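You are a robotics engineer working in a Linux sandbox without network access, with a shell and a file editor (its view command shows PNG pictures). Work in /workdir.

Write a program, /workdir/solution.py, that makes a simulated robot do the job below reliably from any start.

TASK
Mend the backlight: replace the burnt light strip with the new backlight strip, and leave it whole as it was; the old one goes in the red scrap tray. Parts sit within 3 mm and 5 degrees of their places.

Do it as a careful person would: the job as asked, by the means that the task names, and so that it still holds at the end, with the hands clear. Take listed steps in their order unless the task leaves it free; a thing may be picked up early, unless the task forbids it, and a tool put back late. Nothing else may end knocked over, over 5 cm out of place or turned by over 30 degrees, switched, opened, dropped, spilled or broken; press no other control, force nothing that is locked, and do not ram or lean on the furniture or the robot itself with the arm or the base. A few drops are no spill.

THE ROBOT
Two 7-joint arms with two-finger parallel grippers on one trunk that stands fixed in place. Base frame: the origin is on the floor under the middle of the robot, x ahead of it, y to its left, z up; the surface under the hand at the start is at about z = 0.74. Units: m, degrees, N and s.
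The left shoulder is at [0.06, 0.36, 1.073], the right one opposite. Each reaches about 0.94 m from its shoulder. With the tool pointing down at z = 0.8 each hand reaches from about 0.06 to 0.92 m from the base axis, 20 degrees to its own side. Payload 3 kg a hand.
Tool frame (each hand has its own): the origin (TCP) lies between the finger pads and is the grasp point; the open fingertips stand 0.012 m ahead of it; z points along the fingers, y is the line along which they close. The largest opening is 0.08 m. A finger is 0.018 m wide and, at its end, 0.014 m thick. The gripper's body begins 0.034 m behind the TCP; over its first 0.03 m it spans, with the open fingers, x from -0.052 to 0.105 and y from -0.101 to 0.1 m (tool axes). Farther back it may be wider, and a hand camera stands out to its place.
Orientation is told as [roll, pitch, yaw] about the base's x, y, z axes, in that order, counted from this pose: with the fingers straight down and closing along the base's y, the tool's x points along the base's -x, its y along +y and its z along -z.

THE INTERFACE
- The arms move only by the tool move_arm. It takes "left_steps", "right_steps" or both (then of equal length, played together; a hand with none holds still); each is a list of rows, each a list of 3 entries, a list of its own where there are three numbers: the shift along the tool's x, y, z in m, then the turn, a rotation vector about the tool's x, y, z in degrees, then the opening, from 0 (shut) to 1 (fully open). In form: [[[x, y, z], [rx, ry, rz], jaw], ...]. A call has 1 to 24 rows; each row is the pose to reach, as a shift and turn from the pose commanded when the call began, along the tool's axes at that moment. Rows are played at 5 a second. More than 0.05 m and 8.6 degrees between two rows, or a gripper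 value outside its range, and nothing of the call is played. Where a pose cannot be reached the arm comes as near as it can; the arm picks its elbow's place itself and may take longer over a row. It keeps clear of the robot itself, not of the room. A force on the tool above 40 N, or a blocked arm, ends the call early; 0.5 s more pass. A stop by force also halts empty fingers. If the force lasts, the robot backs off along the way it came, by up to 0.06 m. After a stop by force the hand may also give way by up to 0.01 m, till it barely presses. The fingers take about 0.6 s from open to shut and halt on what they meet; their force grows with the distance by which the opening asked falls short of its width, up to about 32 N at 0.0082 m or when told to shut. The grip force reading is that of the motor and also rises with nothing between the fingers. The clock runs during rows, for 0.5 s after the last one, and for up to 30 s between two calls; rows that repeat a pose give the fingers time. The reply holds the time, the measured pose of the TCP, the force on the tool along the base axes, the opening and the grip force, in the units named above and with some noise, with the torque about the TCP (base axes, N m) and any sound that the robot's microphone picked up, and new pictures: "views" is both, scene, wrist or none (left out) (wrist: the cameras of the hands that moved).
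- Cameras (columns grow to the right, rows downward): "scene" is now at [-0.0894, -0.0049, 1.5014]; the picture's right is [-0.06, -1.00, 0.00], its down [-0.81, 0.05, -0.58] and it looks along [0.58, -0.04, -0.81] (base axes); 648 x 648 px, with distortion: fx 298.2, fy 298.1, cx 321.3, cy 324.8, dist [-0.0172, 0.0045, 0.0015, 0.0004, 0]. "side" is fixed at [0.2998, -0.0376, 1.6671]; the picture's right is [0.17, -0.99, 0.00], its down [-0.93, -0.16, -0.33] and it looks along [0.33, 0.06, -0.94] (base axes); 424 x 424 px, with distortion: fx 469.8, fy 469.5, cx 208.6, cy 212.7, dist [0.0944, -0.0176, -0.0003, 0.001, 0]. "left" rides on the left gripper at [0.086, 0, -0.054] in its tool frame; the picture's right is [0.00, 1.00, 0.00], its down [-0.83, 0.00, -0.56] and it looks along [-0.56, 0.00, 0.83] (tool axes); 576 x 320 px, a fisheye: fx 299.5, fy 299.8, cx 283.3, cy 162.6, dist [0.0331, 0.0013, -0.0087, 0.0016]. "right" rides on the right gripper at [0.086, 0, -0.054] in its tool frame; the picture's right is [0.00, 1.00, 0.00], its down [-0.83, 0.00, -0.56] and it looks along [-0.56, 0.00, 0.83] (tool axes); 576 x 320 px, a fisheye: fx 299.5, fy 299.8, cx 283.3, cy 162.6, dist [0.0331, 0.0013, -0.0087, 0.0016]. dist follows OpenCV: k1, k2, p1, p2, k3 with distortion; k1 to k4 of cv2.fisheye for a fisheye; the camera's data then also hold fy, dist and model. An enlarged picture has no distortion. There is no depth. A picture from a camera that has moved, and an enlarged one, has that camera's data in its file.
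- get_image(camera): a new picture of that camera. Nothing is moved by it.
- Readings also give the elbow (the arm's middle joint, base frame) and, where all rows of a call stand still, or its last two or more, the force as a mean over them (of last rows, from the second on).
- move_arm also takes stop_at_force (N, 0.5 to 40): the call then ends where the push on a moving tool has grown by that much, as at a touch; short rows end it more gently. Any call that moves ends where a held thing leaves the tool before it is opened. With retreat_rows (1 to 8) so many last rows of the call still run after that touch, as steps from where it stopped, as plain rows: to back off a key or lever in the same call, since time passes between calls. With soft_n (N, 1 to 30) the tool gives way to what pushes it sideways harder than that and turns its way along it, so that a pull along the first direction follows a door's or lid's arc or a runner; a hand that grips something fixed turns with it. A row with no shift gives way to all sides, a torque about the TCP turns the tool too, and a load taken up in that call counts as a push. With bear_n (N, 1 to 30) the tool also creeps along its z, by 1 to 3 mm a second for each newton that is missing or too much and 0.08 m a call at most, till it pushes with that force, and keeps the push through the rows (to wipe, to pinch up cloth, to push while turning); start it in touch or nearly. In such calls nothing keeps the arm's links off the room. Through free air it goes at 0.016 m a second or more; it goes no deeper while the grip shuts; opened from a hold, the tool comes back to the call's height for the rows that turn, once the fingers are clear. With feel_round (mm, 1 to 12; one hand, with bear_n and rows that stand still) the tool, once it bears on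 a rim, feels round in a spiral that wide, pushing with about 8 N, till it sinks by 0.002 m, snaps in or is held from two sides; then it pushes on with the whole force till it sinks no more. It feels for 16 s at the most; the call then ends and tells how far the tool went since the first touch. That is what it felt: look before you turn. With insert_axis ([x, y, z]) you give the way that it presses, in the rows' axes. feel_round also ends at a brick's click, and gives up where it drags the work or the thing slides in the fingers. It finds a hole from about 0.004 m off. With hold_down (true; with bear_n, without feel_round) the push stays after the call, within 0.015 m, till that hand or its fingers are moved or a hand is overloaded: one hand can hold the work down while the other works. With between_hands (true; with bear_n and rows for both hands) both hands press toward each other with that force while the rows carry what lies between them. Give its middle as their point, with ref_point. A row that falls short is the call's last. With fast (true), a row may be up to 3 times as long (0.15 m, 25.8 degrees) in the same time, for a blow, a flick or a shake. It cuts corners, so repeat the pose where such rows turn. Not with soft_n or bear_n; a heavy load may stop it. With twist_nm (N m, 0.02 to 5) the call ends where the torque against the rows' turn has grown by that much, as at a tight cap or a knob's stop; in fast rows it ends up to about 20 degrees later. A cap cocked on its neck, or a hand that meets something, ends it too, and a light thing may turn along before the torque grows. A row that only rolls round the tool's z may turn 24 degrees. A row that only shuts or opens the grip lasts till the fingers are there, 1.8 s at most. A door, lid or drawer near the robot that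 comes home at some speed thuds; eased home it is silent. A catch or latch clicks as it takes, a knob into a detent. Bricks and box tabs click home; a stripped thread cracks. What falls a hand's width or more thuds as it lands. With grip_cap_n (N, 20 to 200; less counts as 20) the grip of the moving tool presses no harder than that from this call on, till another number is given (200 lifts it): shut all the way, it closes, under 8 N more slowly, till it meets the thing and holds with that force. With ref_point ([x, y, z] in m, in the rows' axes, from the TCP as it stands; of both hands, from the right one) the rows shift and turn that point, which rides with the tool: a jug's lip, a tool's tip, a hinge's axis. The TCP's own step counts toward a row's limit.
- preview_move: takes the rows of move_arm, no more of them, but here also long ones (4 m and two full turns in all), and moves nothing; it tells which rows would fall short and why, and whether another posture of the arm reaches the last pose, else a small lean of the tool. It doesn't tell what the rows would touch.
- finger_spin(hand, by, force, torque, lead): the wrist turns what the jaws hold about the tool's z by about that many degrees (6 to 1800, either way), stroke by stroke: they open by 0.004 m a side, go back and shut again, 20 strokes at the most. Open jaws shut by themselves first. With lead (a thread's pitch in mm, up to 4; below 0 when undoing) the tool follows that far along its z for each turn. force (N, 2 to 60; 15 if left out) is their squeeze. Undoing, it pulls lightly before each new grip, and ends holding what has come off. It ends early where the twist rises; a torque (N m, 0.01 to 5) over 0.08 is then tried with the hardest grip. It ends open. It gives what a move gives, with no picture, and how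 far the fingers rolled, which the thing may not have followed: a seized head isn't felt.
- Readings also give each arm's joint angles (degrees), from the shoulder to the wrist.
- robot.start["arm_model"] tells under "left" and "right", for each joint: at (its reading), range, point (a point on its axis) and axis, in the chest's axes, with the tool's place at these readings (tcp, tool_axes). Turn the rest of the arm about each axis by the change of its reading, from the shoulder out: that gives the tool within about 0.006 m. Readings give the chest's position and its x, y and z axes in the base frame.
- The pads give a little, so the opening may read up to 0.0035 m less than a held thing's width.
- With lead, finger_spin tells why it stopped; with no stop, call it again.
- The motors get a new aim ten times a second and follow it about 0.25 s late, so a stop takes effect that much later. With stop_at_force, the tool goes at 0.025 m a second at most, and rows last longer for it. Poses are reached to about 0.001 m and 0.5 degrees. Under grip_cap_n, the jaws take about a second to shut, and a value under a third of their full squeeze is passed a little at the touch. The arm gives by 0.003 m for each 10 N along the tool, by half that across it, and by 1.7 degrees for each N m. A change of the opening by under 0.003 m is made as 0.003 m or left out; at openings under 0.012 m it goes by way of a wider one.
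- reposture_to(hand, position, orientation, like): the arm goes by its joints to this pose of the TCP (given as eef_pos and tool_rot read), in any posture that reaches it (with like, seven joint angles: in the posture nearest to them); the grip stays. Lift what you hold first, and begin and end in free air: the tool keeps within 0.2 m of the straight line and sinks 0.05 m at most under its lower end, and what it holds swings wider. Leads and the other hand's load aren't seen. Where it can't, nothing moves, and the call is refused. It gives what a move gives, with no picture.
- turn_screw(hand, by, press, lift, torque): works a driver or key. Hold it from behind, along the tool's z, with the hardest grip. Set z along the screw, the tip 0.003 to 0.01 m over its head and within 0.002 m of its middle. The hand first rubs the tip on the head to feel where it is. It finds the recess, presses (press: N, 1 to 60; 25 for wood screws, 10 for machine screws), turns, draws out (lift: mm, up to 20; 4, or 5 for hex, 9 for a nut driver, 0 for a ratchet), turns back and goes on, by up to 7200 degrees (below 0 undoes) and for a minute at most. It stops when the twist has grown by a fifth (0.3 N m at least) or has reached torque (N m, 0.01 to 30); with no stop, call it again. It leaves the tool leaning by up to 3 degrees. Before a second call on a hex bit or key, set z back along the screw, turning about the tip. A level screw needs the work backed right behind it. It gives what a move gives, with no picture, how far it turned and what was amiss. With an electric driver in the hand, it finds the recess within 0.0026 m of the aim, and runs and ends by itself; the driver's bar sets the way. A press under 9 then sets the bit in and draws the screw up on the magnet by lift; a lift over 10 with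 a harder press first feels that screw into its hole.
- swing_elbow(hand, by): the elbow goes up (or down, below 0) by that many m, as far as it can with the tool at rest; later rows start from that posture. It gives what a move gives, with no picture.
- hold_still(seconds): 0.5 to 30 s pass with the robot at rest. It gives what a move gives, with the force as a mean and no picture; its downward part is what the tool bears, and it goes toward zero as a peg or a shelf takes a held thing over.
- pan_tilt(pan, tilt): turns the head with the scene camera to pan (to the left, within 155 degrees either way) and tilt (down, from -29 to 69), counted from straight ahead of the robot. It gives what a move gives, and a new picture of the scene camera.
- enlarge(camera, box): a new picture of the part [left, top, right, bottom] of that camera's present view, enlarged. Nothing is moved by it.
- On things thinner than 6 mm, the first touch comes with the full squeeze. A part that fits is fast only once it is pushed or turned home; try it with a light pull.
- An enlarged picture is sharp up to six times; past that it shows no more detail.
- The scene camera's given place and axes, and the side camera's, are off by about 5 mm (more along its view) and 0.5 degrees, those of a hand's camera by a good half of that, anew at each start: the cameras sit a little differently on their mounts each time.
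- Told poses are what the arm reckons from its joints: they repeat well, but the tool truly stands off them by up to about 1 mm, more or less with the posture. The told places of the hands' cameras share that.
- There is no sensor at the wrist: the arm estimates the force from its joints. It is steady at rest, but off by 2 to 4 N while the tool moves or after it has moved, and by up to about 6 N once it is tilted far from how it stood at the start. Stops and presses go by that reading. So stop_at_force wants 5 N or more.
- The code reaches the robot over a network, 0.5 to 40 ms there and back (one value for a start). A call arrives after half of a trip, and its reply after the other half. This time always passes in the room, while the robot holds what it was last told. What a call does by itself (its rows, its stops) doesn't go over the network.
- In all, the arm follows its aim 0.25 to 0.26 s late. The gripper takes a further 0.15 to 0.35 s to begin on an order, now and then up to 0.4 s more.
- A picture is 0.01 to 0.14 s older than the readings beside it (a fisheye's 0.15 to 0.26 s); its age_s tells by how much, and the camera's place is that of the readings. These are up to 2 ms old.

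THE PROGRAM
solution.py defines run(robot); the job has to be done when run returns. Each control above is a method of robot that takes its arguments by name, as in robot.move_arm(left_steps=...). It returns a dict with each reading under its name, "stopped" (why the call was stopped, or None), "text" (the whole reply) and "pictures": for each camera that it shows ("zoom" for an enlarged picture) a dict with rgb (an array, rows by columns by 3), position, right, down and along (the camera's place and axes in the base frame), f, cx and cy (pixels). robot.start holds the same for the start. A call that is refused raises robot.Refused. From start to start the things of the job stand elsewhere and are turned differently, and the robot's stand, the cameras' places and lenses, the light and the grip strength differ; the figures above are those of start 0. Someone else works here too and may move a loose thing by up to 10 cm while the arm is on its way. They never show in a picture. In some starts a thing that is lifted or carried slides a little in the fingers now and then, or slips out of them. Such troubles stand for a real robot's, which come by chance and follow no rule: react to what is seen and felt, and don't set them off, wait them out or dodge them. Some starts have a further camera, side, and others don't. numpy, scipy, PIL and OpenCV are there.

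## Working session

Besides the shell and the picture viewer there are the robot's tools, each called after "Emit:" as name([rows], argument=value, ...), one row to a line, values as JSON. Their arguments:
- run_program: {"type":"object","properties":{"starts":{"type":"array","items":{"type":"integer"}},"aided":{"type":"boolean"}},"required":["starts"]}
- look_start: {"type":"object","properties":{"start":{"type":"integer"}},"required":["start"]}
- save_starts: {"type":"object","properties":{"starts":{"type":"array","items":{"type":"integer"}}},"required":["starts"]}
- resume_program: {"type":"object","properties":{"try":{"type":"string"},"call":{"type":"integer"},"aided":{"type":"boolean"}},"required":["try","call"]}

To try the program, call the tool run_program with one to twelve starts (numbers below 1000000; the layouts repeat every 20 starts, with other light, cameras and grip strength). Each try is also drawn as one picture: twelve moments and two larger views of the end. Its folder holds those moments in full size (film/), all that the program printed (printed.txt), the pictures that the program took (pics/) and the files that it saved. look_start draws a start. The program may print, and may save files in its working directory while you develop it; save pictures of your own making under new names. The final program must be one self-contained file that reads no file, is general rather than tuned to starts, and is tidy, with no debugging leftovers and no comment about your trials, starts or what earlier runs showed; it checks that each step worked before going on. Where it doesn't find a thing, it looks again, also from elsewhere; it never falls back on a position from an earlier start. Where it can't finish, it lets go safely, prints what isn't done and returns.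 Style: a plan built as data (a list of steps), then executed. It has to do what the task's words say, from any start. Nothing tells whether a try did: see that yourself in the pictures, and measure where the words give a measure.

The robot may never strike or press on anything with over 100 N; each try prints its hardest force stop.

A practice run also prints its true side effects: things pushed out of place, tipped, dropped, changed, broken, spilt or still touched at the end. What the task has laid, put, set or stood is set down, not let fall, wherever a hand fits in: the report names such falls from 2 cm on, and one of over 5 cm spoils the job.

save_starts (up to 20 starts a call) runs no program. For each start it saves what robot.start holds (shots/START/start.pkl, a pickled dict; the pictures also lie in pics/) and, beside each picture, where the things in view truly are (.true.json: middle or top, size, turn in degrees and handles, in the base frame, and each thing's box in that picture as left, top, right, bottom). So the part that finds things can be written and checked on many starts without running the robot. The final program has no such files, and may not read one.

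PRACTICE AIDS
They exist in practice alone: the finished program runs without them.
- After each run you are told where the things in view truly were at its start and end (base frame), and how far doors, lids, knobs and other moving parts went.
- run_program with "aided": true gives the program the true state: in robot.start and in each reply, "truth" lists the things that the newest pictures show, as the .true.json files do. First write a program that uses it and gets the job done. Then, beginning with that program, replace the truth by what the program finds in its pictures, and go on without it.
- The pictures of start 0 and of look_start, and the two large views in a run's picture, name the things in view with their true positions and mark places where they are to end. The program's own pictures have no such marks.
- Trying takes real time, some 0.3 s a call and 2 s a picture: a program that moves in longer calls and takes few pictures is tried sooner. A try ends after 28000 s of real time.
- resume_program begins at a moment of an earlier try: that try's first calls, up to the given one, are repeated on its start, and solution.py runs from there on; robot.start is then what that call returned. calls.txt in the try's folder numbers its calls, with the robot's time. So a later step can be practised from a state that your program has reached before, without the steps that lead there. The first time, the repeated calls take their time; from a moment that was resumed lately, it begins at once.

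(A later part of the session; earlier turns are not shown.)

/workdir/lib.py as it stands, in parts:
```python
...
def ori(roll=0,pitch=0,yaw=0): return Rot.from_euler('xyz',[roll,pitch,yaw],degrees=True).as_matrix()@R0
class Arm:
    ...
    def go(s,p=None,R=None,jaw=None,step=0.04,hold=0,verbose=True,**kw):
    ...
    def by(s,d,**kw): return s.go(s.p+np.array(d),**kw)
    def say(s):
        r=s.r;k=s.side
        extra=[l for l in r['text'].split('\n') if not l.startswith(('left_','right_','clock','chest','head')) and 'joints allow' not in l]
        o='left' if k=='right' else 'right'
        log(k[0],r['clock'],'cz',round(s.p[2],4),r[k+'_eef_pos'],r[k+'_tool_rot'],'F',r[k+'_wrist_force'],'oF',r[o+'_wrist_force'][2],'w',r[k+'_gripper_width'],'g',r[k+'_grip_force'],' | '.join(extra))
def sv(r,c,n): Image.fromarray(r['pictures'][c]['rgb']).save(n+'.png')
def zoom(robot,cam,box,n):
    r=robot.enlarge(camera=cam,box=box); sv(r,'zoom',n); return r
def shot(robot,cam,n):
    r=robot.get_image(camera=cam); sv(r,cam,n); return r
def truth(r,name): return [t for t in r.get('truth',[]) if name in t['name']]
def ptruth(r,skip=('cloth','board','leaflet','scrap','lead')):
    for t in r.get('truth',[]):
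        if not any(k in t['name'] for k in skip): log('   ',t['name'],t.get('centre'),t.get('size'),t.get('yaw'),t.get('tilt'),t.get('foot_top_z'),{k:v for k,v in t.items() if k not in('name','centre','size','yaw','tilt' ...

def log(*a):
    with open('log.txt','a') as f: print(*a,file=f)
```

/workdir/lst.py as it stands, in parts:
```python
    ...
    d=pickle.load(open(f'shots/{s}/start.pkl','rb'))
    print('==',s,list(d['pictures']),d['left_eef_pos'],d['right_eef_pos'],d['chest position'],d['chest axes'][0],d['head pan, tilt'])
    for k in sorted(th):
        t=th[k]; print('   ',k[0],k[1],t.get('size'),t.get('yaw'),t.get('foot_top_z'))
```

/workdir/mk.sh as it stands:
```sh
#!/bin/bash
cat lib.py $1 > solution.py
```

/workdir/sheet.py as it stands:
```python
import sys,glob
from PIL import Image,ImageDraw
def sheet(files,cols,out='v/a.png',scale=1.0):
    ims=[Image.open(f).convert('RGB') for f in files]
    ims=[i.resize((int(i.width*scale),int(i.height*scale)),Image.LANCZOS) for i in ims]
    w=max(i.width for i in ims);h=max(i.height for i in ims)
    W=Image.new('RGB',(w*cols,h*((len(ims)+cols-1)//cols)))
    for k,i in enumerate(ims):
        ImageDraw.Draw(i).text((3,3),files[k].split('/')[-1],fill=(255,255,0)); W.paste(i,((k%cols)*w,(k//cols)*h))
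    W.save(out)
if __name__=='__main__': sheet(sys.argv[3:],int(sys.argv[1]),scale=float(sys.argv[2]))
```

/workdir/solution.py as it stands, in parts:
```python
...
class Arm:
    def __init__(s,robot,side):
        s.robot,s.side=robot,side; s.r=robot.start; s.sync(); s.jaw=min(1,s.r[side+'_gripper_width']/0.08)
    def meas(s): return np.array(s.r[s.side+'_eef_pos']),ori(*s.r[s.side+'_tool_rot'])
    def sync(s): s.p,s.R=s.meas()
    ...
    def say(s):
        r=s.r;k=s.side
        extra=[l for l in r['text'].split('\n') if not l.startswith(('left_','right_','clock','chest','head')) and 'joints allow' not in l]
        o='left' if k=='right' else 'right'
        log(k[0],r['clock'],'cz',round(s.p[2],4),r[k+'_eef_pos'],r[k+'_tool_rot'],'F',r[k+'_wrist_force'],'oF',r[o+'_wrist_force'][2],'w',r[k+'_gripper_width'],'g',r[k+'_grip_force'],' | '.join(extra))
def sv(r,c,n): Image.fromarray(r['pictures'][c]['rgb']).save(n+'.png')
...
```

View /workdir/v/a.png

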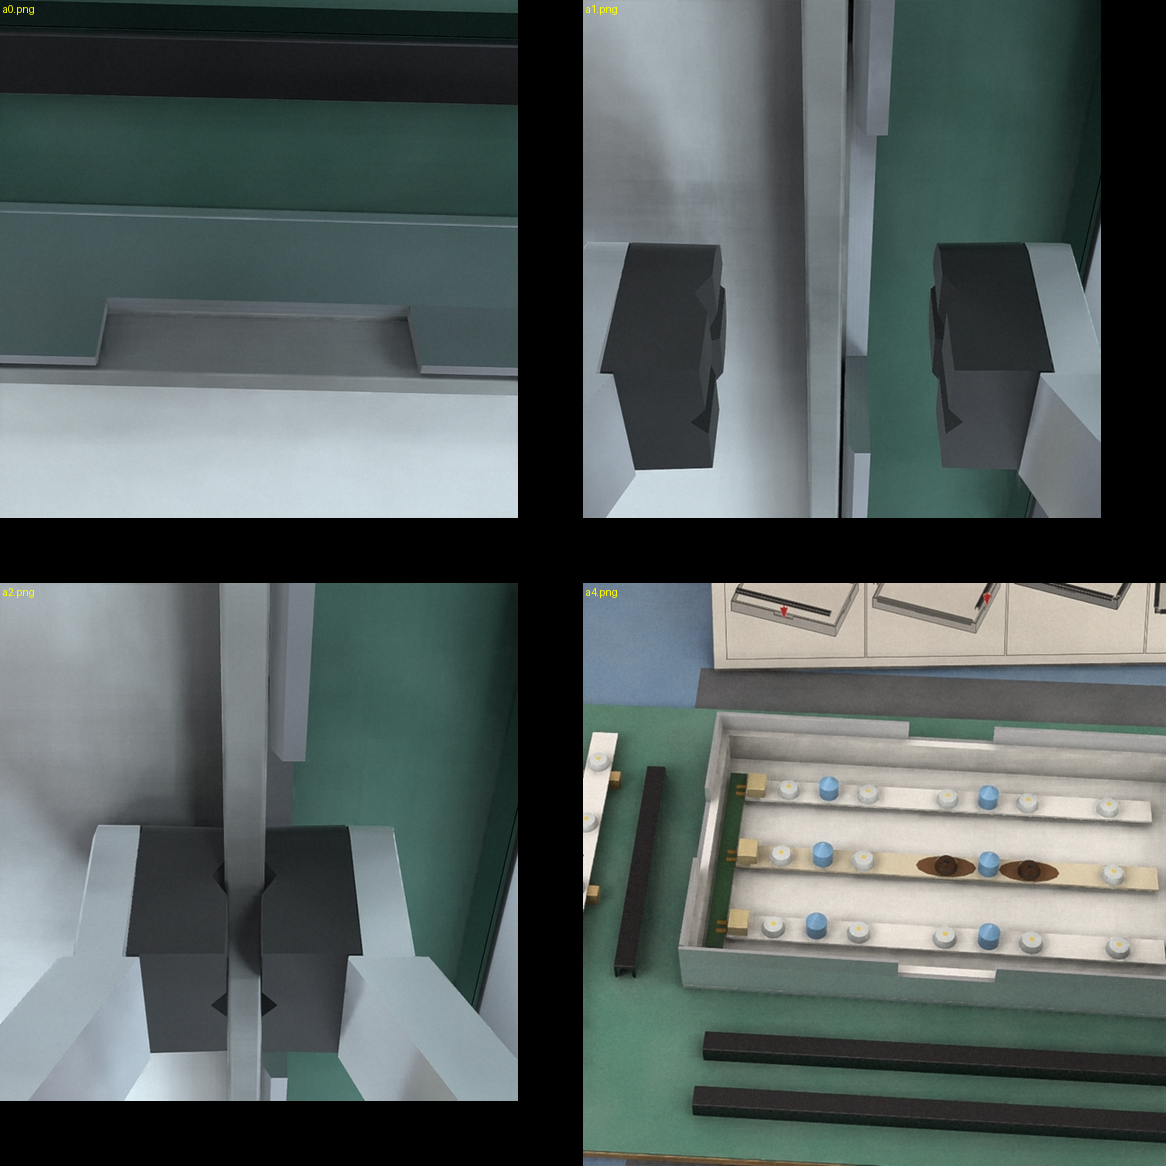

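```bash
cd /workdir
python3 - <<'E'
s=open('lib.py').read()
s=s.replace("and 'joints allow' not in l]","and 'joints allow' not in l and 'stops so far' not in l]")
s=s.replace("' | '.join(extra))","' | '.join(extra).replace('the force on the tool','F')[:150])")
s=s.replace("def ptruth(r,skip=('cloth','board','leaflet','scrap','lead')):","def ptruth(r,*only,skip=('cloth','board','leaflet','scrap','lead')):")
s=s.replace("if not any(k in t['name'] for k in skip):","if not any(k in t['name'] for k in skip) and (not only or any(k in t['name'] for k in only)):")
open('lib.py','w').write(s)
E
tail -2 runs/007_start6/calls.txt
cat > e6.py <<'E'
def pull(A,n=6,d=0.001):
    for i in range(n):
        r=A.by([0,0,d],hold=1)
        if 'pop' in r['text']: return True
def run(robot):
    L,R=Arm(robot,'left'),Arm(robot,'right')
    P=np.array([0.4977,-0.046,0])
    R.go(P+[0,-0.3,0.9],verbose=False)
    L.go(P+[0.0012,0.078,0.83],ori(0,0,-91),jaw=0.35,verbose=False); shot(robot,'left','a0')
    L.go(P+[0.0012,0.078,0.7725]); zoom(robot,'left',[210,170,360,320],'a1')
    L.go(jaw=0,hold=1)
    pull(L,10)
    ptruth(zoom(robot,'left',[210,170,360,320],'a2'),'pan','burnt')
    L.by([0,0,0.01],step=0.005)
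    ptruth(zoom(robot,'left',[210,170,360,320],'a3'),'pan','burnt','pin')
E
./mk.sh e6.py
```

```text
93 111.9 s move_arm
94 111.9 s get_image
```

Emit:
resume_program(try="runs/007_start6", call=94, aided=true)

```text
start 6: the program ran to its end; ended at 130 s after 19 calls; force stops 0; side effects: backlight pin2 is still touched; picture: runs/008_start6/film.png
truly, at the start (base frame, m): new backlight strip middle [0.467, 0.185, 0.763], turned 0.0 degrees; framed diffuser middle [0.497, -0.04, 0.782], turned -90.0 degrees; long rim bar middle [0.406, -0.04, 0.786], turned -90.0 degrees; long rim bar middle [0.588, -0.04, 0.786], turned -90.0 degrees; short rim bar middle [0.497, 0.111, 0.786], turned -90.0 degrees; short rim bar middle [0.497, -0.191, 0.786], turned -90.0 degrees; backlight scrap top [0.467, 0.295, 0.752], turned -90.0 degrees; red scrap tray middle [0.467, 0.295, 0.759], turned -90.0 degrees; leaflet middle [0.791, -0.083, 0.873], turned -86.0 degrees; backlight pan middle [0.497, -0.04, 0.768], turned -90.0 degrees; repair board middle [0.467, -0.07, 0.749], turned -90.0 degrees; yellow cloth middle [0.67, 0.534, 0.76], its own corners [[0.577, 0.604, 0.741], [0.612, 0.502, 0.741], [0.732, 0.439, 0.741], [0.663, 0.62, 0.758]], 22% lying open
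truly, at the end (base frame, m): backlight strip middle [0.443, -0.046, 0.775], turned -91.0 degrees; backlight strip middle [0.553, -0.048, 0.775], turned -91.0 degrees; new backlight strip middle [0.467, 0.185, 0.763], turned 0.0 degrees; framed diffuser middle [0.438, -0.366, 0.761], turned -91.0 degrees; blue support pin middle [0.444, 0.031, 0.786], turned -91.0 degrees; blue support pin middle [0.442, -0.073, 0.777], turned -91.0 degrees; blue support pin middle [0.499, 0.03, 0.786], turned -91.0 degrees; blue support pin middle [0.497, -0.074, 0.777], turned -91.0 degrees; blue support pin middle [0.554, 0.029, 0.786], turned -91.0 degrees; blue support pin middle [0.552, -0.075, 0.777], turned -91.0 degrees; long rim bar middle [0.327, -0.045, 0.754], turned -90.0 degrees; long rim bar middle [0.362, -0.047, 0.754], turned -90.0 degrees; short rim bar middle [0.491, 0.146, 0.754], turned -90.0 degrees; short rim bar middle [0.479, -0.224, 0.754], turned -90.0 degrees; burnt light strip middle [0.498, -0.047, 0.775], turned -91.0 degrees; backlight scrap top [0.467, 0.295, 0.752], turned -90.0 degrees
```

```bash
cd /workdir; D=$(ls -d runs/* | tail -1); cut -c1-200 $D/log.txt; python3 sheet.py 4 0.7 $D/a[0123].png
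```

```text
l 117.2 cz 0.7725 [0.4992, 0.034, 0.7728] [0.1, 0.2, -91.0] F [-1.3, -0.5, 0.7] oF -1.7 w 0.0281 g 0.0 
l 119.6 cz 0.7725 [0.4994, 0.0341, 0.7719] [0.0, 0.3, -90.9] F [-1.3, 1.8, 0.5] oF -1.9 w 0.0122 g 38.2 
l 120.5 cz 0.7735 [0.4994, 0.0341, 0.7719] [0.0, 0.3, -90.9] F [-0.7, 1.9, -0.3] oF -1.7 w 0.0122 g 38.5 
l 121.4 cz 0.7745 [0.4992, 0.0333, 0.7723] [0.0, 0.3, -90.9] F [-0.6, 0.5, -2.4] oF -1.8 w 0.0122 g 38.0 
l 122.3 cz 0.7755 [0.4991, 0.0332, 0.7732] [0.1, 0.2, -90.9] F [-0.4, -0.3, -2.5] oF -1.7 w 0.0122 g 38.3 
l 123.2 cz 0.7765 [0.4992, 0.0334, 0.7748] [0.1, 0.2, -90.9] F [-0.4, -0.9, -5.5] oF -1.8 w 0.0122 g 38.1 
l 124.1 cz 0.7775 [0.4992, 0.0334, 0.7752] [0.1, 0.2, -90.9] F [-1.6, -1.2, -5.9] oF -1.8 w 0.0122 g 37.8 
l 125.0 cz 0.7785 [0.4992, 0.0333, 0.7767] [0.1, 0.2, -90.9] F [-1.7, -2.0, -5.6] oF -1.8 w 0.0122 g 37.7 
l 125.9 cz 0.7795 [0.4992, 0.0332, 0.7777] [0.0, 0.2, -90.9] F [-1.6, -1.9, -5.0] oF -1.8 w 0.0122 g 38.4 
l 126.8 cz 0.7805 [0.4992, 0.0333, 0.7784] [0.0, 0.2, -90.9] F [-1.5, -2.2, -5.3] oF -1.8 w 0.0122 g 37.7 
l 127.7 cz 0.7815 [0.4991, 0.0331, 0.7795] [0.1, 0.2, -90.9] F [-1.4, -2.4, -5.5] oF -1.9 w 0.0122 g 38.3 
l 128.7 cz 0.7825 [0.4992, 0.0329, 0.7803] [0.0, 0.3, -90.9] F [-1.1, -2.1, -5.6] oF -1.9 w 0.0122 g 38.1 
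    burnt light strip [0.498, -0.047, 0.767] [0.264, 0.017, 0.01] -91.0 2 [0.758, 0.777] 
l 130.1 cz 0.7925 [0.4992, 0.0325, 0.7914] [0.1, 0.2, -90.9] F [-1.6, -1.7, -5.3] oF -2.0 w 0.0122 g 38.0 
    blue support pin [0.444, 0.031, 0.786] [0.013, 0.013, 0.016] -91.0 5 [0.777, 0.794] 
    blue support pin [0.442, -0.073, 0.777] [0.013, 0.013, 0.016] -91.0 5 [0.769, 0.785] 
    blue support pin [0.499, 0.03, 0.786] [0.013, 0.013, 0.016] -91.0 0 [0.778, 0.794] 
    blue support pin [0.497, -0.074, 0.777] [0.013, 0.013, 0.016] -91.0 5 [0.769, 0.785] 
    blue support pin [0.554, 0.029, 0.786] [0.013, 0.013, 0.016] -91.0 5 [0.777, 0.794] 
    blue support pin [0.552, -0.075, 0.777] [0.013, 0.013, 0.016] -91.0 5 [0.769, 0.785] 
    burnt light strip [0.498, -0.047, 0.775] [0.264, 0.017, 0.01] -91.0 5 [0.759, 0.79] 
```

View /workdir/v/a.png

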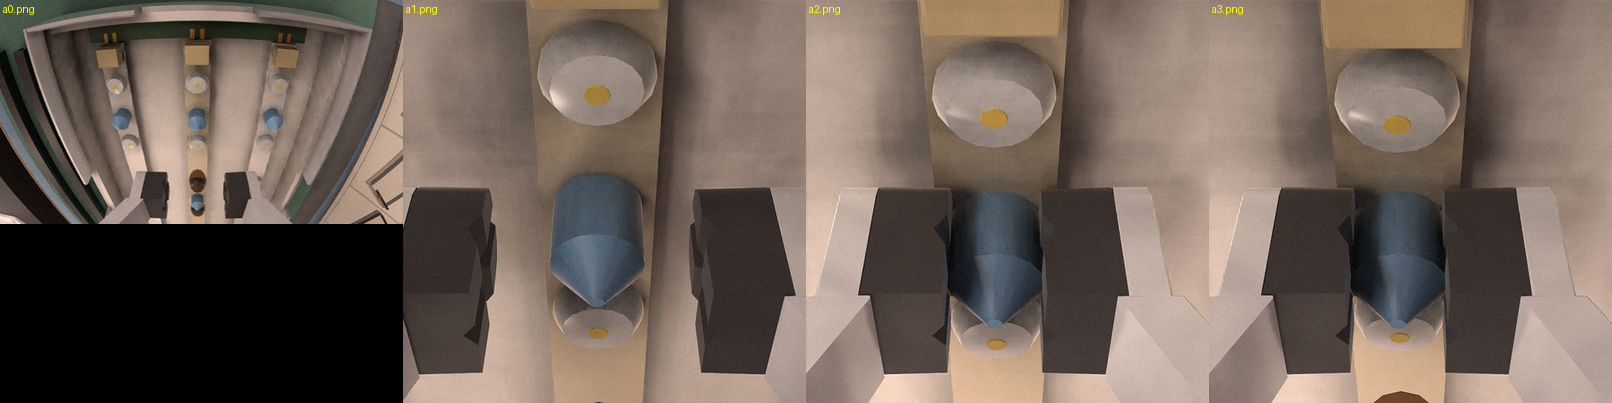

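```bash
cd /workdir
cat > e7.py <<'E'
def pull(A,n=6,d=0.001):
    for i in range(n):
        r=A.by([0,0,d],hold=1)
        if 'pop' in r['text']: return True
def J(A): log('  J',A.side,A.r[A.side+'_joint angles'],A.r[A.side+'_elbow'])
def run(robot):
    L,R=Arm(robot,'left'),Arm(robot,'right')
    P=np.array([0.4977,-0.046,0])
    R.go(P+[0,-0.15,0.85],ori(0,0,89),jaw=0,verbose=False); J(R)
    R.r=robot.swing_elbow(hand='right',by=-0.12); R.say(); J(R)
    L.go(P+[0.0012,0.15,0.85],ori(0,0,-91),jaw=0.35,verbose=False); J(L)
    L.r=robot.swing_elbow(hand='left',by=-0.12); L.say(); J(L)
    L.go(P+[0.0012,0.078,0.81]); J(L)
    L.go(P+[0.0012,0.078,0.7725]); J(L)
    R.go(P+[0,-0.052,0.80],stop_at_force=8,step=0.01); J(R)
    R.go(P+[0,-0.052,0.78]); J(R)
    R.go(hold=6,bear_n=20,hold_down=True); J(R)
    shot(robot,'side','a0'); shot(robot,'scene','a1')
    L.go(jaw=0,hold=1)
    pull(L,10)
    L.by([0,0,0.02],step=0.005)
    ptruth(zoom(robot,'left',[210,170,360,320],'a2'),'pan','burnt','pin')
E
./mk.sh e7.py
```

```text
(no output)
```

Emit:
resume_program(try="runs/007_start6", call=94, aided=true)

```text
start 6: the program ran to its end; ended at 139 s after 20 calls; force stops 1, the hardest at 40 N; side effects: backlight burnt is still touched; backlight pin2 is still touched; picture: runs/009_start6/film.png
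truly, at the start (base frame, m): new backlight strip middle [0.467, 0.185, 0.763], turned 0.0 degrees; framed diffuser middle [0.497, -0.04, 0.782], turned -90.0 degrees; long rim bar middle [0.406, -0.04, 0.786], turned -90.0 degrees; long rim bar middle [0.588, -0.04, 0.786], turned -90.0 degrees; short rim bar middle [0.497, 0.111, 0.786], turned -90.0 degrees; short rim bar middle [0.497, -0.191, 0.786], turned -90.0 degrees; backlight scrap top [0.467, 0.295, 0.752], turned -90.0 degrees; red scrap tray middle [0.467, 0.295, 0.759], turned -90.0 degrees; leaflet middle [0.791, -0.083, 0.873], turned -86.0 degrees; backlight pan middle [0.497, -0.04, 0.768], turned -90.0 degrees; repair board middle [0.467, -0.07, 0.749], turned -90.0 degrees; yellow cloth middle [0.67, 0.534, 0.76], its own corners [[0.577, 0.604, 0.741], [0.612, 0.502, 0.741], [0.732, 0.439, 0.741], [0.663, 0.62, 0.758]], 22% lying open
truly, at the end (base frame, m): backlight strip middle [0.443, -0.045, 0.762], turned -91.0 degrees; backlight strip middle [0.553, -0.046, 0.762], turned -91.0 degrees; new backlight strip middle [0.467, 0.185, 0.763], turned 0.0 degrees; framed diffuser middle [0.438, -0.366, 0.761], turned -91.0 degrees; blue support pin middle [0.442, -0.071, 0.767], turned -91.0 degrees; blue support pin middle [0.499, 0.032, 0.786], turned -91.0 degrees; blue support pin middle [0.497, -0.072, 0.767], turned -91.0 degrees; blue support pin middle [0.554, 0.031, 0.767], turned -91.0 degrees; blue support pin middle [0.552, -0.073, 0.767], turned -91.0 degrees; long rim bar middle [0.327, -0.045, 0.754], turned -90.0 degrees; long rim bar middle [0.362, -0.047, 0.754], turned -90.0 degrees; short rim bar middle [0.491, 0.146, 0.754], turned -90.0 degrees; short rim bar middle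 [0.479, -0.224, 0.754], turned -90.0 degrees; burnt light strip middle [0.498, -0.046, 0.762], turned -91.0 degrees; backlight scrap top [0.467, 0.295, 0.752], turned -90.0 degrees; repair board middle [0.467, -0.07, 0.749], turned -90.0 degrees
```

```bash
cd /workdir; D=$(ls -d runs/* | tail -1); cut -c1-250 $D/log.txt; python3 sheet.py 3 0.7 $D/a[012].png
```

```text
  J right [-81.6, -42.3, 106.7, 138.3, 61.4, 47.6, -110.0] [0.105, -0.1211, 1.2909]
r 115.2 cz 0.85 [0.4978, -0.1965, 0.85] [0.3, -0.1, 89.1] F [0.2, -0.1, -1.7] oF -0.1 w 0.0 g 29.2 
  J right [-75.2, -68.4, 97.6, 136.7, 79.9, 69.7, -117.7] [0.063, -0.0509, 1.1789]
  J left [8.7, 16.6, 20.3, 135.8, -12.0, 29.3, -52.1] [0.218, 0.3071, 1.354]
l 119.6 cz 0.85 [0.4991, 0.1059, 0.8501] [0.0, 0.2, -90.8] F [0.9, -0.8, 0.5] oF -1.8 w 0.0281 g 0.0 
  J left [-45.2, 55.0, 75.0, 130.2, -69.2, 58.1, -16.7] [0.3078, 0.497, 1.2369]
l 120.7 cz 0.81 [0.499, 0.0341, 0.8097] [-0.2, 0.3, -90.8] F [0.2, -0.7, 2.0] oF -1.9 w 0.0281 g 0.1 
  J left [-29.7, 60.0, 67.6, 121.2, -72.1, 57.6, -10.7] [0.349, 0.4369, 1.2042]
l 121.4 cz 0.7725 [0.4985, 0.0327, 0.7729] [-0.1, 0.2, -90.9] F [0.4, -1.4, 1.1] oF -2.6 w 0.0281 g 0.0 
  J left [-27.2, 63.1, 63.4, 119.6, -76.1, 55.4, -9.3] [0.3589, 0.4309, 1.183]
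r 127.6 cz 0.8 [0.4984, -0.0986, 0.8002] [0.3, -0.1, 89.0] F [-0.3, -0.6, -1.4] oF 0.5 w 0.0 g 29.3 
  J right [-101.5, -33.3, 136.6, 131.2, 45.9, 32.0, -90.0] [0.16, -0.1521, 1.3039]
r 128.6 cz 0.78 [0.498, -0.0989, 0.7794] [0.4, -0.1, 89.0] F [0.7, 0.2, -1.4] oF -0.7 w 0.0 g 28.9 
  J right [-109.1, -33.5, 144.7, 130.8, 43.6, 28.0, -88.8] [0.18, -0.1578, 1.2989]
r 130.5 cz 0.78 [0.498, -0.0978, 0.7761] [0.3, -0.3, 88.9] F [-2.8, -3.7, 14.0] oF -0.2 w 0.0 g 29.5 
  J right [-109.5, -34.1, 145.3, 130.5, 44.5, 27.7, -89.3] [0.182, -0.1559, 1.297]
l 132.2 cz 0.7725 [0.499, 0.0335, 0.7729] [0.0, 0.2, -90.8] F [-0.3, -0.8, 0.6] oF 15.2 w 0.0122 g 38.1 
l 133.1 cz 0.7735 [0.499, 0.0336, 0.7729] [0.0, 0.2, -90.8] F [0.0, -1.8, -2.0] oF 31.6 w 0.0122 g 38.1 
l 134.0 cz 0.7745 [0.499, 0.0336, 0.7731] [0.0, 0.2, -90.8] F [-1.1, -0.5, -1.7] oF 19.1 w 0.0122 g 38.3 
l 134.9 cz 0.7755 [0.499, 0.0337, 0.7733] [0.0, 0.2, -90.8] F [0.9, -2.6, -7.5] oF 32.2 w 0.0122 g 38.0 
l 135.8 cz 0.7765 [0.4988, 0.0337, 0.7745] [0.0, 0.2, -90.8] F [-0.9, -1.1, -6.1] oF 20.8 w 0.0122 g 37.6 
l 136.7 cz 0.7775 [0.4986, 0.0337, 0.7776] [0.0, 0.2, -90.8] F [0.3, -1.4, -1.1] oF 32.3 w 0.0122 g 38.6 
l 137.8 cz 0.7785 [0.4987, 0.0339, 0.7784] [0.0, 0.2, -90.8] F [1.1, -1.8, 0.6] oF 22.7 w 0.0122 g 38.1 heard: pop
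l 139.2 cz 0.7919 [0.4991, 0.0336, 0.7919] [-0.1, 0.2, -90.8] F [-0.2, -1.7, 1.2] oF 0.1 w 0.0122 g 37.9 stopped in row 5 (right hand): F passed its limit at 40 N (the readings are from after the stop); the commanded pose is now the measured one
    blue support pin [0.444, 0.033, 0.767] [0.013, 0.013, 0.016] -91.0 0 [0.759, 0.774] 
    blue support pin [0.442, -0.071, 0.767] [0.013, 0.013, 0.016] -91.0 0 [0.759, 0.774] 
    blue support pin [0.499, 0.032, 0.786] [0.013, 0.013, 0.016] -91.0 1 [0.778, 0.794] 
    blue support pin [0.497, -0.072, 0.767] [0.013, 0.013, 0.016] -91.0 0 [0.759, 0.774] 
    blue support pin [0.554, 0.031, 0.767] [0.013, 0.013, 0.016] -91.0 0 [0.759, 0.774] 
    blue support pin [0.552, -0.073, 0.767] [0.013, 0.013, 0.016] -91.0 0 [0.759, 0.774] 
    burnt light strip [0.498, -0.046, 0.762] [0.264, 0.017, 0.01] -91.0 0 [0.757, 0.767] 
```

View /workdir/v/a.png

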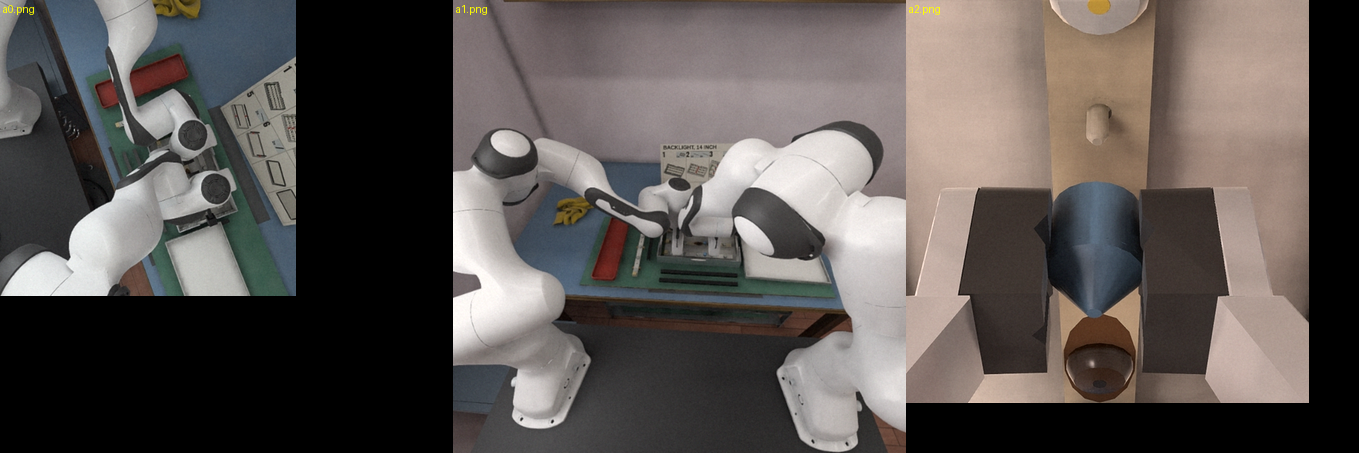

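```bash
cd /workdir
cat > lib.py <<'E'
import numpy as np, cv2
from PIL import Image
from scipy.spatial.transform import Rotation as Rot
from scipy.optimize import least_squares
R0=np.diag([-1.,1.,-1.])
def log(*a):
    with open('log.txt','a') as f: print(*a,file=f)
def ori(roll=0,pitch=0,yaw=0): return Rot.from_euler('xyz',[roll,pitch,yaw],degrees=True).as_matrix()@R0
def rpy(R): return [float(a) for a in Rot.from_matrix(R@R0).as_euler('xyz',degrees=True)]
class Arm:
    def __init__(s,robot,side,shared):
        s.robot,s.side,s.sh=robot,side,shared; shared.setdefault('r',robot.start); s.jaw=min(1,s.r[side+'_gripper_width']/0.08)
        s.model=robot.start.get('arm_model',MODEL)[side]; s.out=1 if side=='left' else -1
    @property
    def r(s): return s.sh['r']
    @property
    def p(s): return np.array(s.r[s.side+'_eef_pos'])
    @property
    def R(s): return ori(*s.r[s.side+'_tool_rot'])
    @property
    def F(s): return np.array(s.r[s.side+'_wrist_force'])
    @property
    def q(s): return np.array(s.r[s.side+'_joint angles'])
    @property
    def w(s): return s.r[s.side+'_gripper_width']
    def fk(s,q):
        m=s.model; M=np.eye(3); t=np.array(s.r['chest position']); pts=[]
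        for a,p,d in zip(m['axis'],m['point'],np.array(q)-m['at']):
            pts.append(M@p+t); T=Rot.from_rotvec(np.array(a)*d,degrees=True).as_matrix()
            t=t+M@(p-T@p); M=M@T
        return M@m['tcp']+t, M@np.array(m['tool_axes']).T, pts
    def swivel(s,pts):
        u=pts[5]-pts[1]; u/=np.linalg.norm(u); e=pts[3]-pts[1]
        side=np.cross([0,0,1],u); side/=np.linalg.norm(side)
        return np.degrees(np.arctan2(s.out*e@side,e@np.cross(u,side)))
    def ik(s,p,R,sw):
        def res(q):
            P,M,pts=s.fk(q)
            return np.r_[(P-p)*1000,Rot.from_matrix(M.T@R).as_rotvec(degrees=True)*5,(s.swivel(pts)-sw)*0.2]
        lo,hi=np.array(s.model['range']).T
        yaw=rpy(R)[2]
        o=least_squares(res,[-10,35,40,120,-35,45,s.out*yaw*0.9+20 if s.side=='left' else -yaw*0.9+20],bounds=(lo+4,hi-4))
        return o.x,o.fun
    def repost(s,p,R,sw=40):
        q,f=s.ik(np.array(p),R,sw)
        s.sh['r']=s.robot.reposture_to(hand=s.side,position=[float(a) for a in p],orientation=rpy(R),like=[float(a) for a in q])
        s.say(); log('     like',np.round(q),np.round(f,1),'got',s.q,'sw',round(s.swivel(s.fk(s.q)[2])))
    def go(s,p=None,R=None,jaw=None,step=0.04,hold=0,v=False,**kw):
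        p=s.p if p is None else np.array(p,float); R=s.R if R is None else R
        if jaw is not None: s.jaw=jaw
        while True:
            d=s.R.T@(p-s.p); w=Rot.from_matrix(s.R.T@R).as_rotvec(degrees=True)
            n=max(1,int(np.ceil(max(np.linalg.norm(d)/step,np.linalg.norm(w)/8)))); m=min(n,24-hold)
            rows=[[list(d*i/n),list(w*i/n),s.jaw] for i in range(1,m+1)]
            if m==n: rows+=[rows[-1]]*hold
            s.sh['r']=s.robot.move_arm(**{s.side+'_steps':rows},**kw)
            if s.r['stopped'] or m==n or 'out of reach' in s.r['text']: break
        if v or s.r['stopped'] or 'out of reach' in s.r['text'] or 'heard' in s.r['text']: s.say()
        return s.r
    def settle(s,p,R,tol=0.0003):
        for i in range(4):
            s.go(p,R)
            if np.linalg.norm(s.p-p)<tol and Rot.from_matrix(s.R.T@R).magnitude()<0.003: break
    def by(s,d,**kw): return s.go(s.p+np.array(d),**kw)
    def say(s):
        r=s.r;k=s.side
        extra=[l for l in r['text'].split('\n') if not l.startswith(('left_','right_','clock','chest','head ')) and 'joints allow' not in l and 'stops so far' not in l]
        o='left' if k=='right' else 'right'
        log(k[0],r['clock'],r[k+'_eef_pos'],r[k+'_tool_rot'],'F',r[k+'_wrist_force'],'oF',r[o+'_wrist_force'][2],'w',r[k+'_gripper_width'],' | '.join(extra).replace('the force on the tool','F').replace('changed by as much as was asked','touch').split('; the commanded')[0][:200])
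def arms(robot):
    sh={}; return Arm(robot,'left',sh),Arm(robot,'right',sh)
def sv(r,c,n): Image.fromarray(r['pictures'][c]['rgb']).save(n+'.png')
def zoom(robot,cam,box,n):
    r=robot.enlarge(camera=cam,box=box); sv(r,'zoom',n); return r
def shot(robot,cam,n):
    r=robot.get_image(camera=cam); sv(r,cam,n); return r
def truth(r,name): return [t for t in r.get('truth',[]) if name in t['name']]
def ptruth(r,*only,skip=('cloth','board','leaflet','scrap','lead')):
    for t in r.get('truth',[]):
        if not any(k in t['name'] for k in skip) and (not only or any(k in t['name'] for k in only)): log('   ',t['name'],t.get('centre'),t.get('yaw'),t.get('tilt'),t.get('foot_top_z'))
E
python3 -c "
import pickle;print('MODEL=',pickle.load(open('shots/6/start.pkl','rb'))['arm_model'])" >> lib.py
cat > e8.py <<'E'
def pull(A,n=8,d=0.001):
    for i in range(n):
        r=A.by([0,0,d],hold=1,v=True)
        if 'pop' in r['text']: return True
def run(robot):
    L,R=arms(robot); L.jaw=0; R.jaw=0
    P=np.array([0.4977,-0.046,0])
    R.by([0,-0.05,0.08])
    L.go(P+[0,0.1,0.83]); L.go(P+[-0.03,0.19,0.83]); L.go(P+[-0.16,0.19,0.83]); L.go(P+[-0.16,0.19,0.768]); L.by([0,0,-0.012],step=0.002,stop_at_force=5); L.go(jaw=0.3,hold=2); L.by([0,0,0.08])
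    L.repost(P+[0,0.16,0.86],ori(0,0,-91)); L.go(jaw=0)
    R.repost(P+[0,-0.1,0.86],ori(0,0,89)); R.go(jaw=0.3)
    R.go(P+[-0.0005,-0.026,0.80]); R.settle(P+[-0.0005,-0.026,0.7725],ori(0,0,89))
    L.go(P+[0.002,0.104,0.80]); L.go(P+[0.002,0.104,0.782]); L.by([0,0,-0.012],step=0.002,stop_at_force=6); L.by([0,0,-0.006],step=0.002,hold=2,v=True)
    shot(robot,'side','a0')
    R.go(jaw=0,hold=1,v=True); pull(R); R.by([0,0,0.05]); L.by([0,0,0.08])
    R.go(P+[-0.11,-0.19,0.83]); R.go(P+[-0.11,-0.19,0.84]); 
    ptruth(R.r,'pan','burnt','pin')
    R.go(P+[-0.11,-0.25,0.9])
    L.go(P+[0.001,0.026,0.81],ori(0,0,-91),jaw=0.35); shot(robot,'left','a1')
    L.settle(P+[0.0005,0.026,0.772],ori(0,0,-91)); L.by([0,0,-0.015],step=0.002,stop_at_force=6); L.by([0,0,0.001],v=True)
    L.go(jaw=0,hold=1,v=True); zoom(robot,'left',[210,170,360,320],'a2'); pull(L,6,0.002)
    L.by([0,0,0.04],step=0.01,v=True); ptruth(shot(robot,'left','a3'),'pan','burnt')
    L.by([0.03,0,0]); shot(robot,'left','a4'); zoom(robot,'scene',[285,300,365,380],'a5')
E
./mk.sh e8.py; tail -1 runs/009_start6/calls.txt
```

```text
114 139.3 s enlarge
```

Emit:
resume_program(try="runs/009_start6", call=114, aided=true)

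```text
start 6: the program ran to its end; ended at 194 s after 55 calls; force stops 1, the hardest at 40 N; side effects: backlight burnt is still touched; backlight pin3 is still touched; picture: runs/010_start6/film.png
truly, at the start (base frame, m): new backlight strip middle [0.467, 0.185, 0.763], turned 0.0 degrees; framed diffuser middle [0.497, -0.04, 0.782], turned -90.0 degrees; long rim bar middle [0.406, -0.04, 0.786], turned -90.0 degrees; long rim bar middle [0.588, -0.04, 0.786], turned -90.0 degrees; short rim bar middle [0.497, 0.111, 0.786], turned -90.0 degrees; short rim bar middle [0.497, -0.191, 0.786], turned -90.0 degrees; backlight scrap top [0.467, 0.295, 0.752], turned -90.0 degrees; red scrap tray middle [0.467, 0.295, 0.759], turned -90.0 degrees; leaflet middle [0.791, -0.083, 0.873], turned -86.0 degrees; backlight pan middle [0.497, -0.04, 0.768], turned -90.0 degrees; repair board middle [0.467, -0.07, 0.749], turned -90.0 degrees; yellow cloth middle [0.67, 0.534, 0.76], its own corners [[0.577, 0.604, 0.741], [0.612, 0.502, 0.741], [0.732, 0.439, 0.741], [0.663, 0.62, 0.758]], 22% lying open
truly, at the end (base frame, m): backlight strip middle [0.442, -0.045, 0.762], turned -91.0 degrees; backlight strip middle [0.553, -0.047, 0.762], turned -91.0 degrees; new backlight strip middle [0.467, 0.185, 0.763], turned 0.0 degrees; framed diffuser middle [0.438, -0.366, 0.761], turned -91.0 degrees; blue support pin middle [0.444, 0.033, 0.767], turned -91.0 degrees; blue support pin middle [0.442, -0.071, 0.767], turned -91.0 degrees; blue support pin middle [0.337, 0.143, 0.756], turned -91.0 degrees; blue support pin middle [0.388, -0.295, 0.895], turned -91.0 degrees; blue support pin middle [0.554, 0.031, 0.767], turned -91.0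 degrees; blue support pin middle [0.552, -0.073, 0.767], turned -91.0 degrees; long rim bar middle [0.327, -0.045, 0.754], turned -90.0 degrees; long rim bar middle [0.362, -0.047, 0.754], turned -90.0 degrees; short rim bar middle [0.491, 0.146, 0.754], turned -90.0 degrees; short rim bar middle [0.479, -0.224, 0.754], turned -90.0 degrees; burnt light strip middle [0.527, -0.046, 0.813], turned -91.0 degrees; backlight scrap top [0.467, 0.295, 0.752], turned -90.0 degrees
```

```bash
cd /workdir; D=$(ls -d runs/* | tail -1); cut -c1-200 $D/log.txt; python3 sheet.py 3 0.8 $D/a?.png
```

```text
l 147.0 [0.3376, 0.1443, 0.762] [-0.1, 0.2, -90.8] F [-0.2, -0.5, 1.4] oF -1.1 w 0.0122 stopped in row 6 (left hand): F touch
l 150.9 [0.4984, 0.1141, 0.8598] [-0.2, 0.0, -91.1] F [-0.9, -1.4, 1.2] oF -2.4 w 0.0241 
     like [-44.  43.  71. 133. -59.  49. -23.] [-0. -0.  0.  0. -0.  0. -0.] got [-42.6  40.7  69.9 132.6 -56.3  47.3 -24. ] sw 38
r 155.1 [0.4974, -0.146, 0.8596] [0.0, 0.0, 89.1] F [-0.4, 0.4, -0.9] oF 1.3 w 0.0 
     like [-50.  42.  73. 135. -59.  48. -23.] [-0.  0.  0.  0.  0.  0.  0.] got [-48.9  40.1  71.9 135.6 -57.3  46.6 -24.2] sw 38
l 163.7 [0.4992, 0.0582, 0.7762] [-0.1, -0.1, -91.1] F [1.3, -1.6, 1.5] oF -1.6 w 0.0 stopped in row 6 (left hand): F touch
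l 165.4 [0.4995, 0.058, 0.7758] [0.0, -0.1, -91.1] F [-1.8, 2.0, 16.7] oF -1.6 w 0.0 
r 166.8 [0.4973, -0.0722, 0.7726] [0.0, 0.0, 89.0] F [-0.4, -0.6, 0.3] oF 11.6 w 0.0122 
r 167.7 [0.4973, -0.0722, 0.7727] [0.0, 0.0, 89.0] F [1.9, 1.1, -1.9] oF 15.5 w 0.0122 
r 168.8 [0.4972, -0.0725, 0.7732] [0.0, 0.0, 89.0] F [1.4, 0.6, -3.0] oF 28.4 w 0.0122 
r 169.7 [0.4971, -0.0725, 0.7737] [0.0, 0.0, 89.0] F [0.0, 0.0, -3.6] oF 21.7 w 0.0122 
r 170.6 [0.4971, -0.0725, 0.7745] [0.0, 0.0, 89.0] F [0.7, 0.5, -5.3] oF 21.3 w 0.0122 
r 171.5 [0.4971, -0.0725, 0.7764] [-0.1, 0.0, 89.0] F [0.5, 0.1, -6.0] oF 14.1 w 0.0122 
r 172.4 [0.4971, -0.0725, 0.7789] [-0.1, 0.0, 89.0] F [0.8, -1.2, -2.7] oF 24.2 w 0.0122 heard: pop
    blue support pin [0.444, 0.033, 0.767] -91.0 0 [0.759, 0.774]
    blue support pin [0.442, -0.071, 0.767] -91.0 0 [0.759, 0.774]
    blue support pin [0.337, 0.143, 0.756] -91.0 0 [0.748, 0.764]
    blue support pin [0.387, -0.236, 0.833] -91.0 0 [0.826, 0.841]
    blue support pin [0.554, 0.031, 0.767] -91.0 0 [0.759, 0.774]
    blue support pin [0.552, -0.073, 0.767] -91.0 0 [0.759, 0.774]
    burnt light strip [0.498, -0.047, 0.762] -91.0 0 [0.757, 0.767]
l 183.7 [0.4979, -0.0196, 0.7642] [0.1, 0.0, -91.0] F [-0.9, -1.4, 1.5] oF -3.3 w 0.0281 stopped in row 7 (left hand): F touch
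l 184.4 [0.4982, -0.0194, 0.7653] [0.1, 0.0, -91.0] F [-1.4, -1.5, 1.1] oF -3.3 w 0.0281 
l 185.7 [0.4983, -0.0194, 0.7653] [-0.4, 0.0, -91.0] F [-1.6, -1.5, 1.0] oF -3.4 w 0.0158 
l 186.8 [0.4982, -0.0194, 0.7673] [-0.4, 0.0, -91.0] F [-0.2, -1.9, 1.4] oF -3.4 w 0.0158 
l 187.7 [0.4984, -0.0196, 0.7693] [-0.4, 0.0, -91.0] F [0.4, -1.9, 0.8] oF -3.3 w 0.0158 
l 188.6 [0.4983, -0.0197, 0.7712] [-0.4, 0.0, -91.0] F [0.9, -0.5, 0.7] oF -3.3 w 0.0158 
l 189.6 [0.4984, -0.0195, 0.773] [-0.4, 0.0, -91.0] F [1.1, 0.0, 1.1] oF -3.4 w 0.0158 
l 190.4 [0.4984, -0.0195, 0.7752] [-0.4, 0.0, -91.0] F [0.6, -0.8, 0.9] oF -3.4 w 0.0158 
l 191.4 [0.4984, -0.0192, 0.7771] [-0.4, 0.0, -91.0] F [0.8, -0.6, 0.8] oF -3.5 w 0.0158 
l 192.9 [0.498, -0.0195, 0.8172] [-0.4, 0.0, -91.0] F [-0.8, -1.0, 0.8] oF -3.1 w 0.0158 
    burnt light strip [0.497, -0.047, 0.814] -91.0 0 [0.809, 0.819]
```

View /workdir/v/a.png

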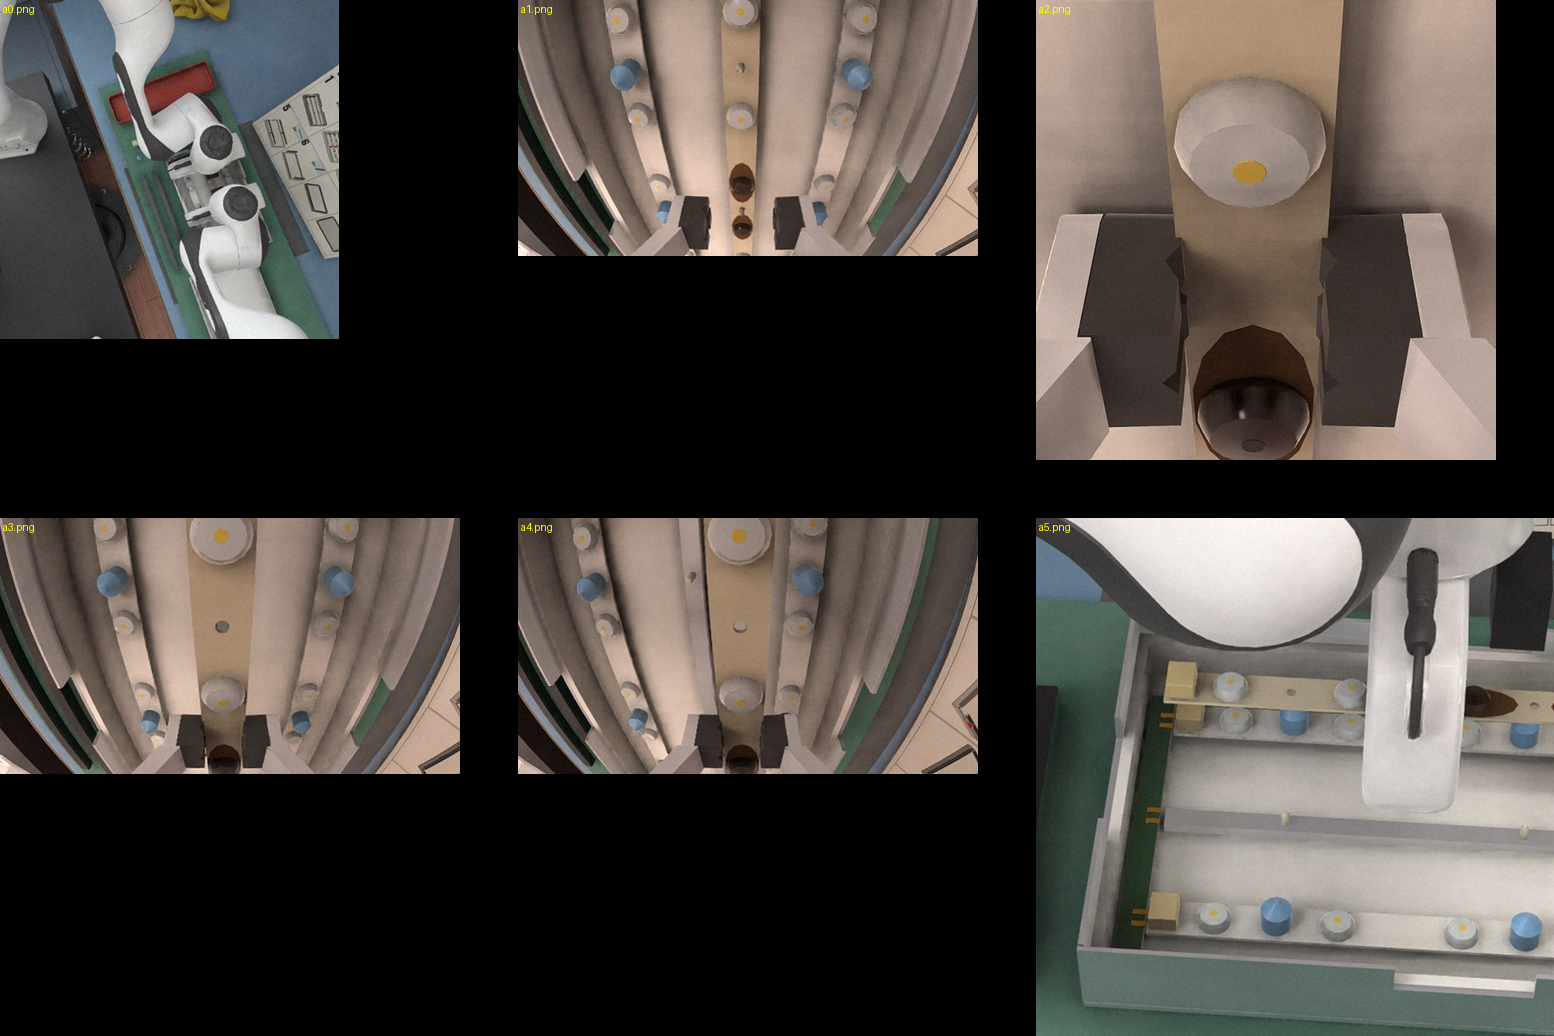

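```bash
cd /workdir
cat > e9.py <<'E'
def run(robot):
    L,R=arms(robot); L.jaw=0; R.jaw=0
    T=np.array([0.4982,-0.0194,0.7653]); O=ori(-0.2,0,-91)
    L.go(T+[0,0,0.03],O)
    for dx,dy in [(0,0),(0.8,0),(1.5,0),(2.5,0),(0,0.8),(0,1.5),(0,2.5),(0,0)]:
        L.go([L.p[0],L.p[1],T[2]+0.014],step=0.01)
        L.settle(T+[dx/1e3,dy/1e3,0.011],O); a=L.p
        L.by([0,0,-0.014],step=0.002,stop_at_force=6)
        log('== strip',dx,dy,np.round((a-T)*1e3,1),np.round((L.p-T)*1e3,1))
    L.go(jaw=0.35,hold=1); L.by([0,0,0.08]); L.by([0,0.15,0.05])
    T=np.array([0.4973,-0.0722,0.7726]); O=ori(0,0,89)
    R.go(T+[0,0,0.06],O)
    for dx,dy in [(3,0),(2,0),(0,2),(1.2,0),(0,1.2),(0.6,0)]:
        R.go([R.p[0],R.p[1],T[2]+0.014],step=0.01)
        R.settle(T+[dx/1e3,dy/1e3,0.011],O); a=R.p
        R.by([0,0,-0.014],step=0.002,stop_at_force=6)
        log('== cap',dx,dy,np.round((a-T)*1e3,1),np.round((R.p-T)*1e3,1))
        if R.p[2]-T[2]<0.0035: break
    for i in range(8):
        r=R.by([0,0,-0.001],hold=1,v=True)
        if 'click' in r['text']: break
    R.go(jaw=0.3,hold=1); R.by([0,0,0.05]); ptruth(shot(robot,'right','a0'),'pin','burnt')
E
./mk.sh e9.py; tail -1 runs/010_start6/calls.txt
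```

```text
169 193.9 s enlarge
```

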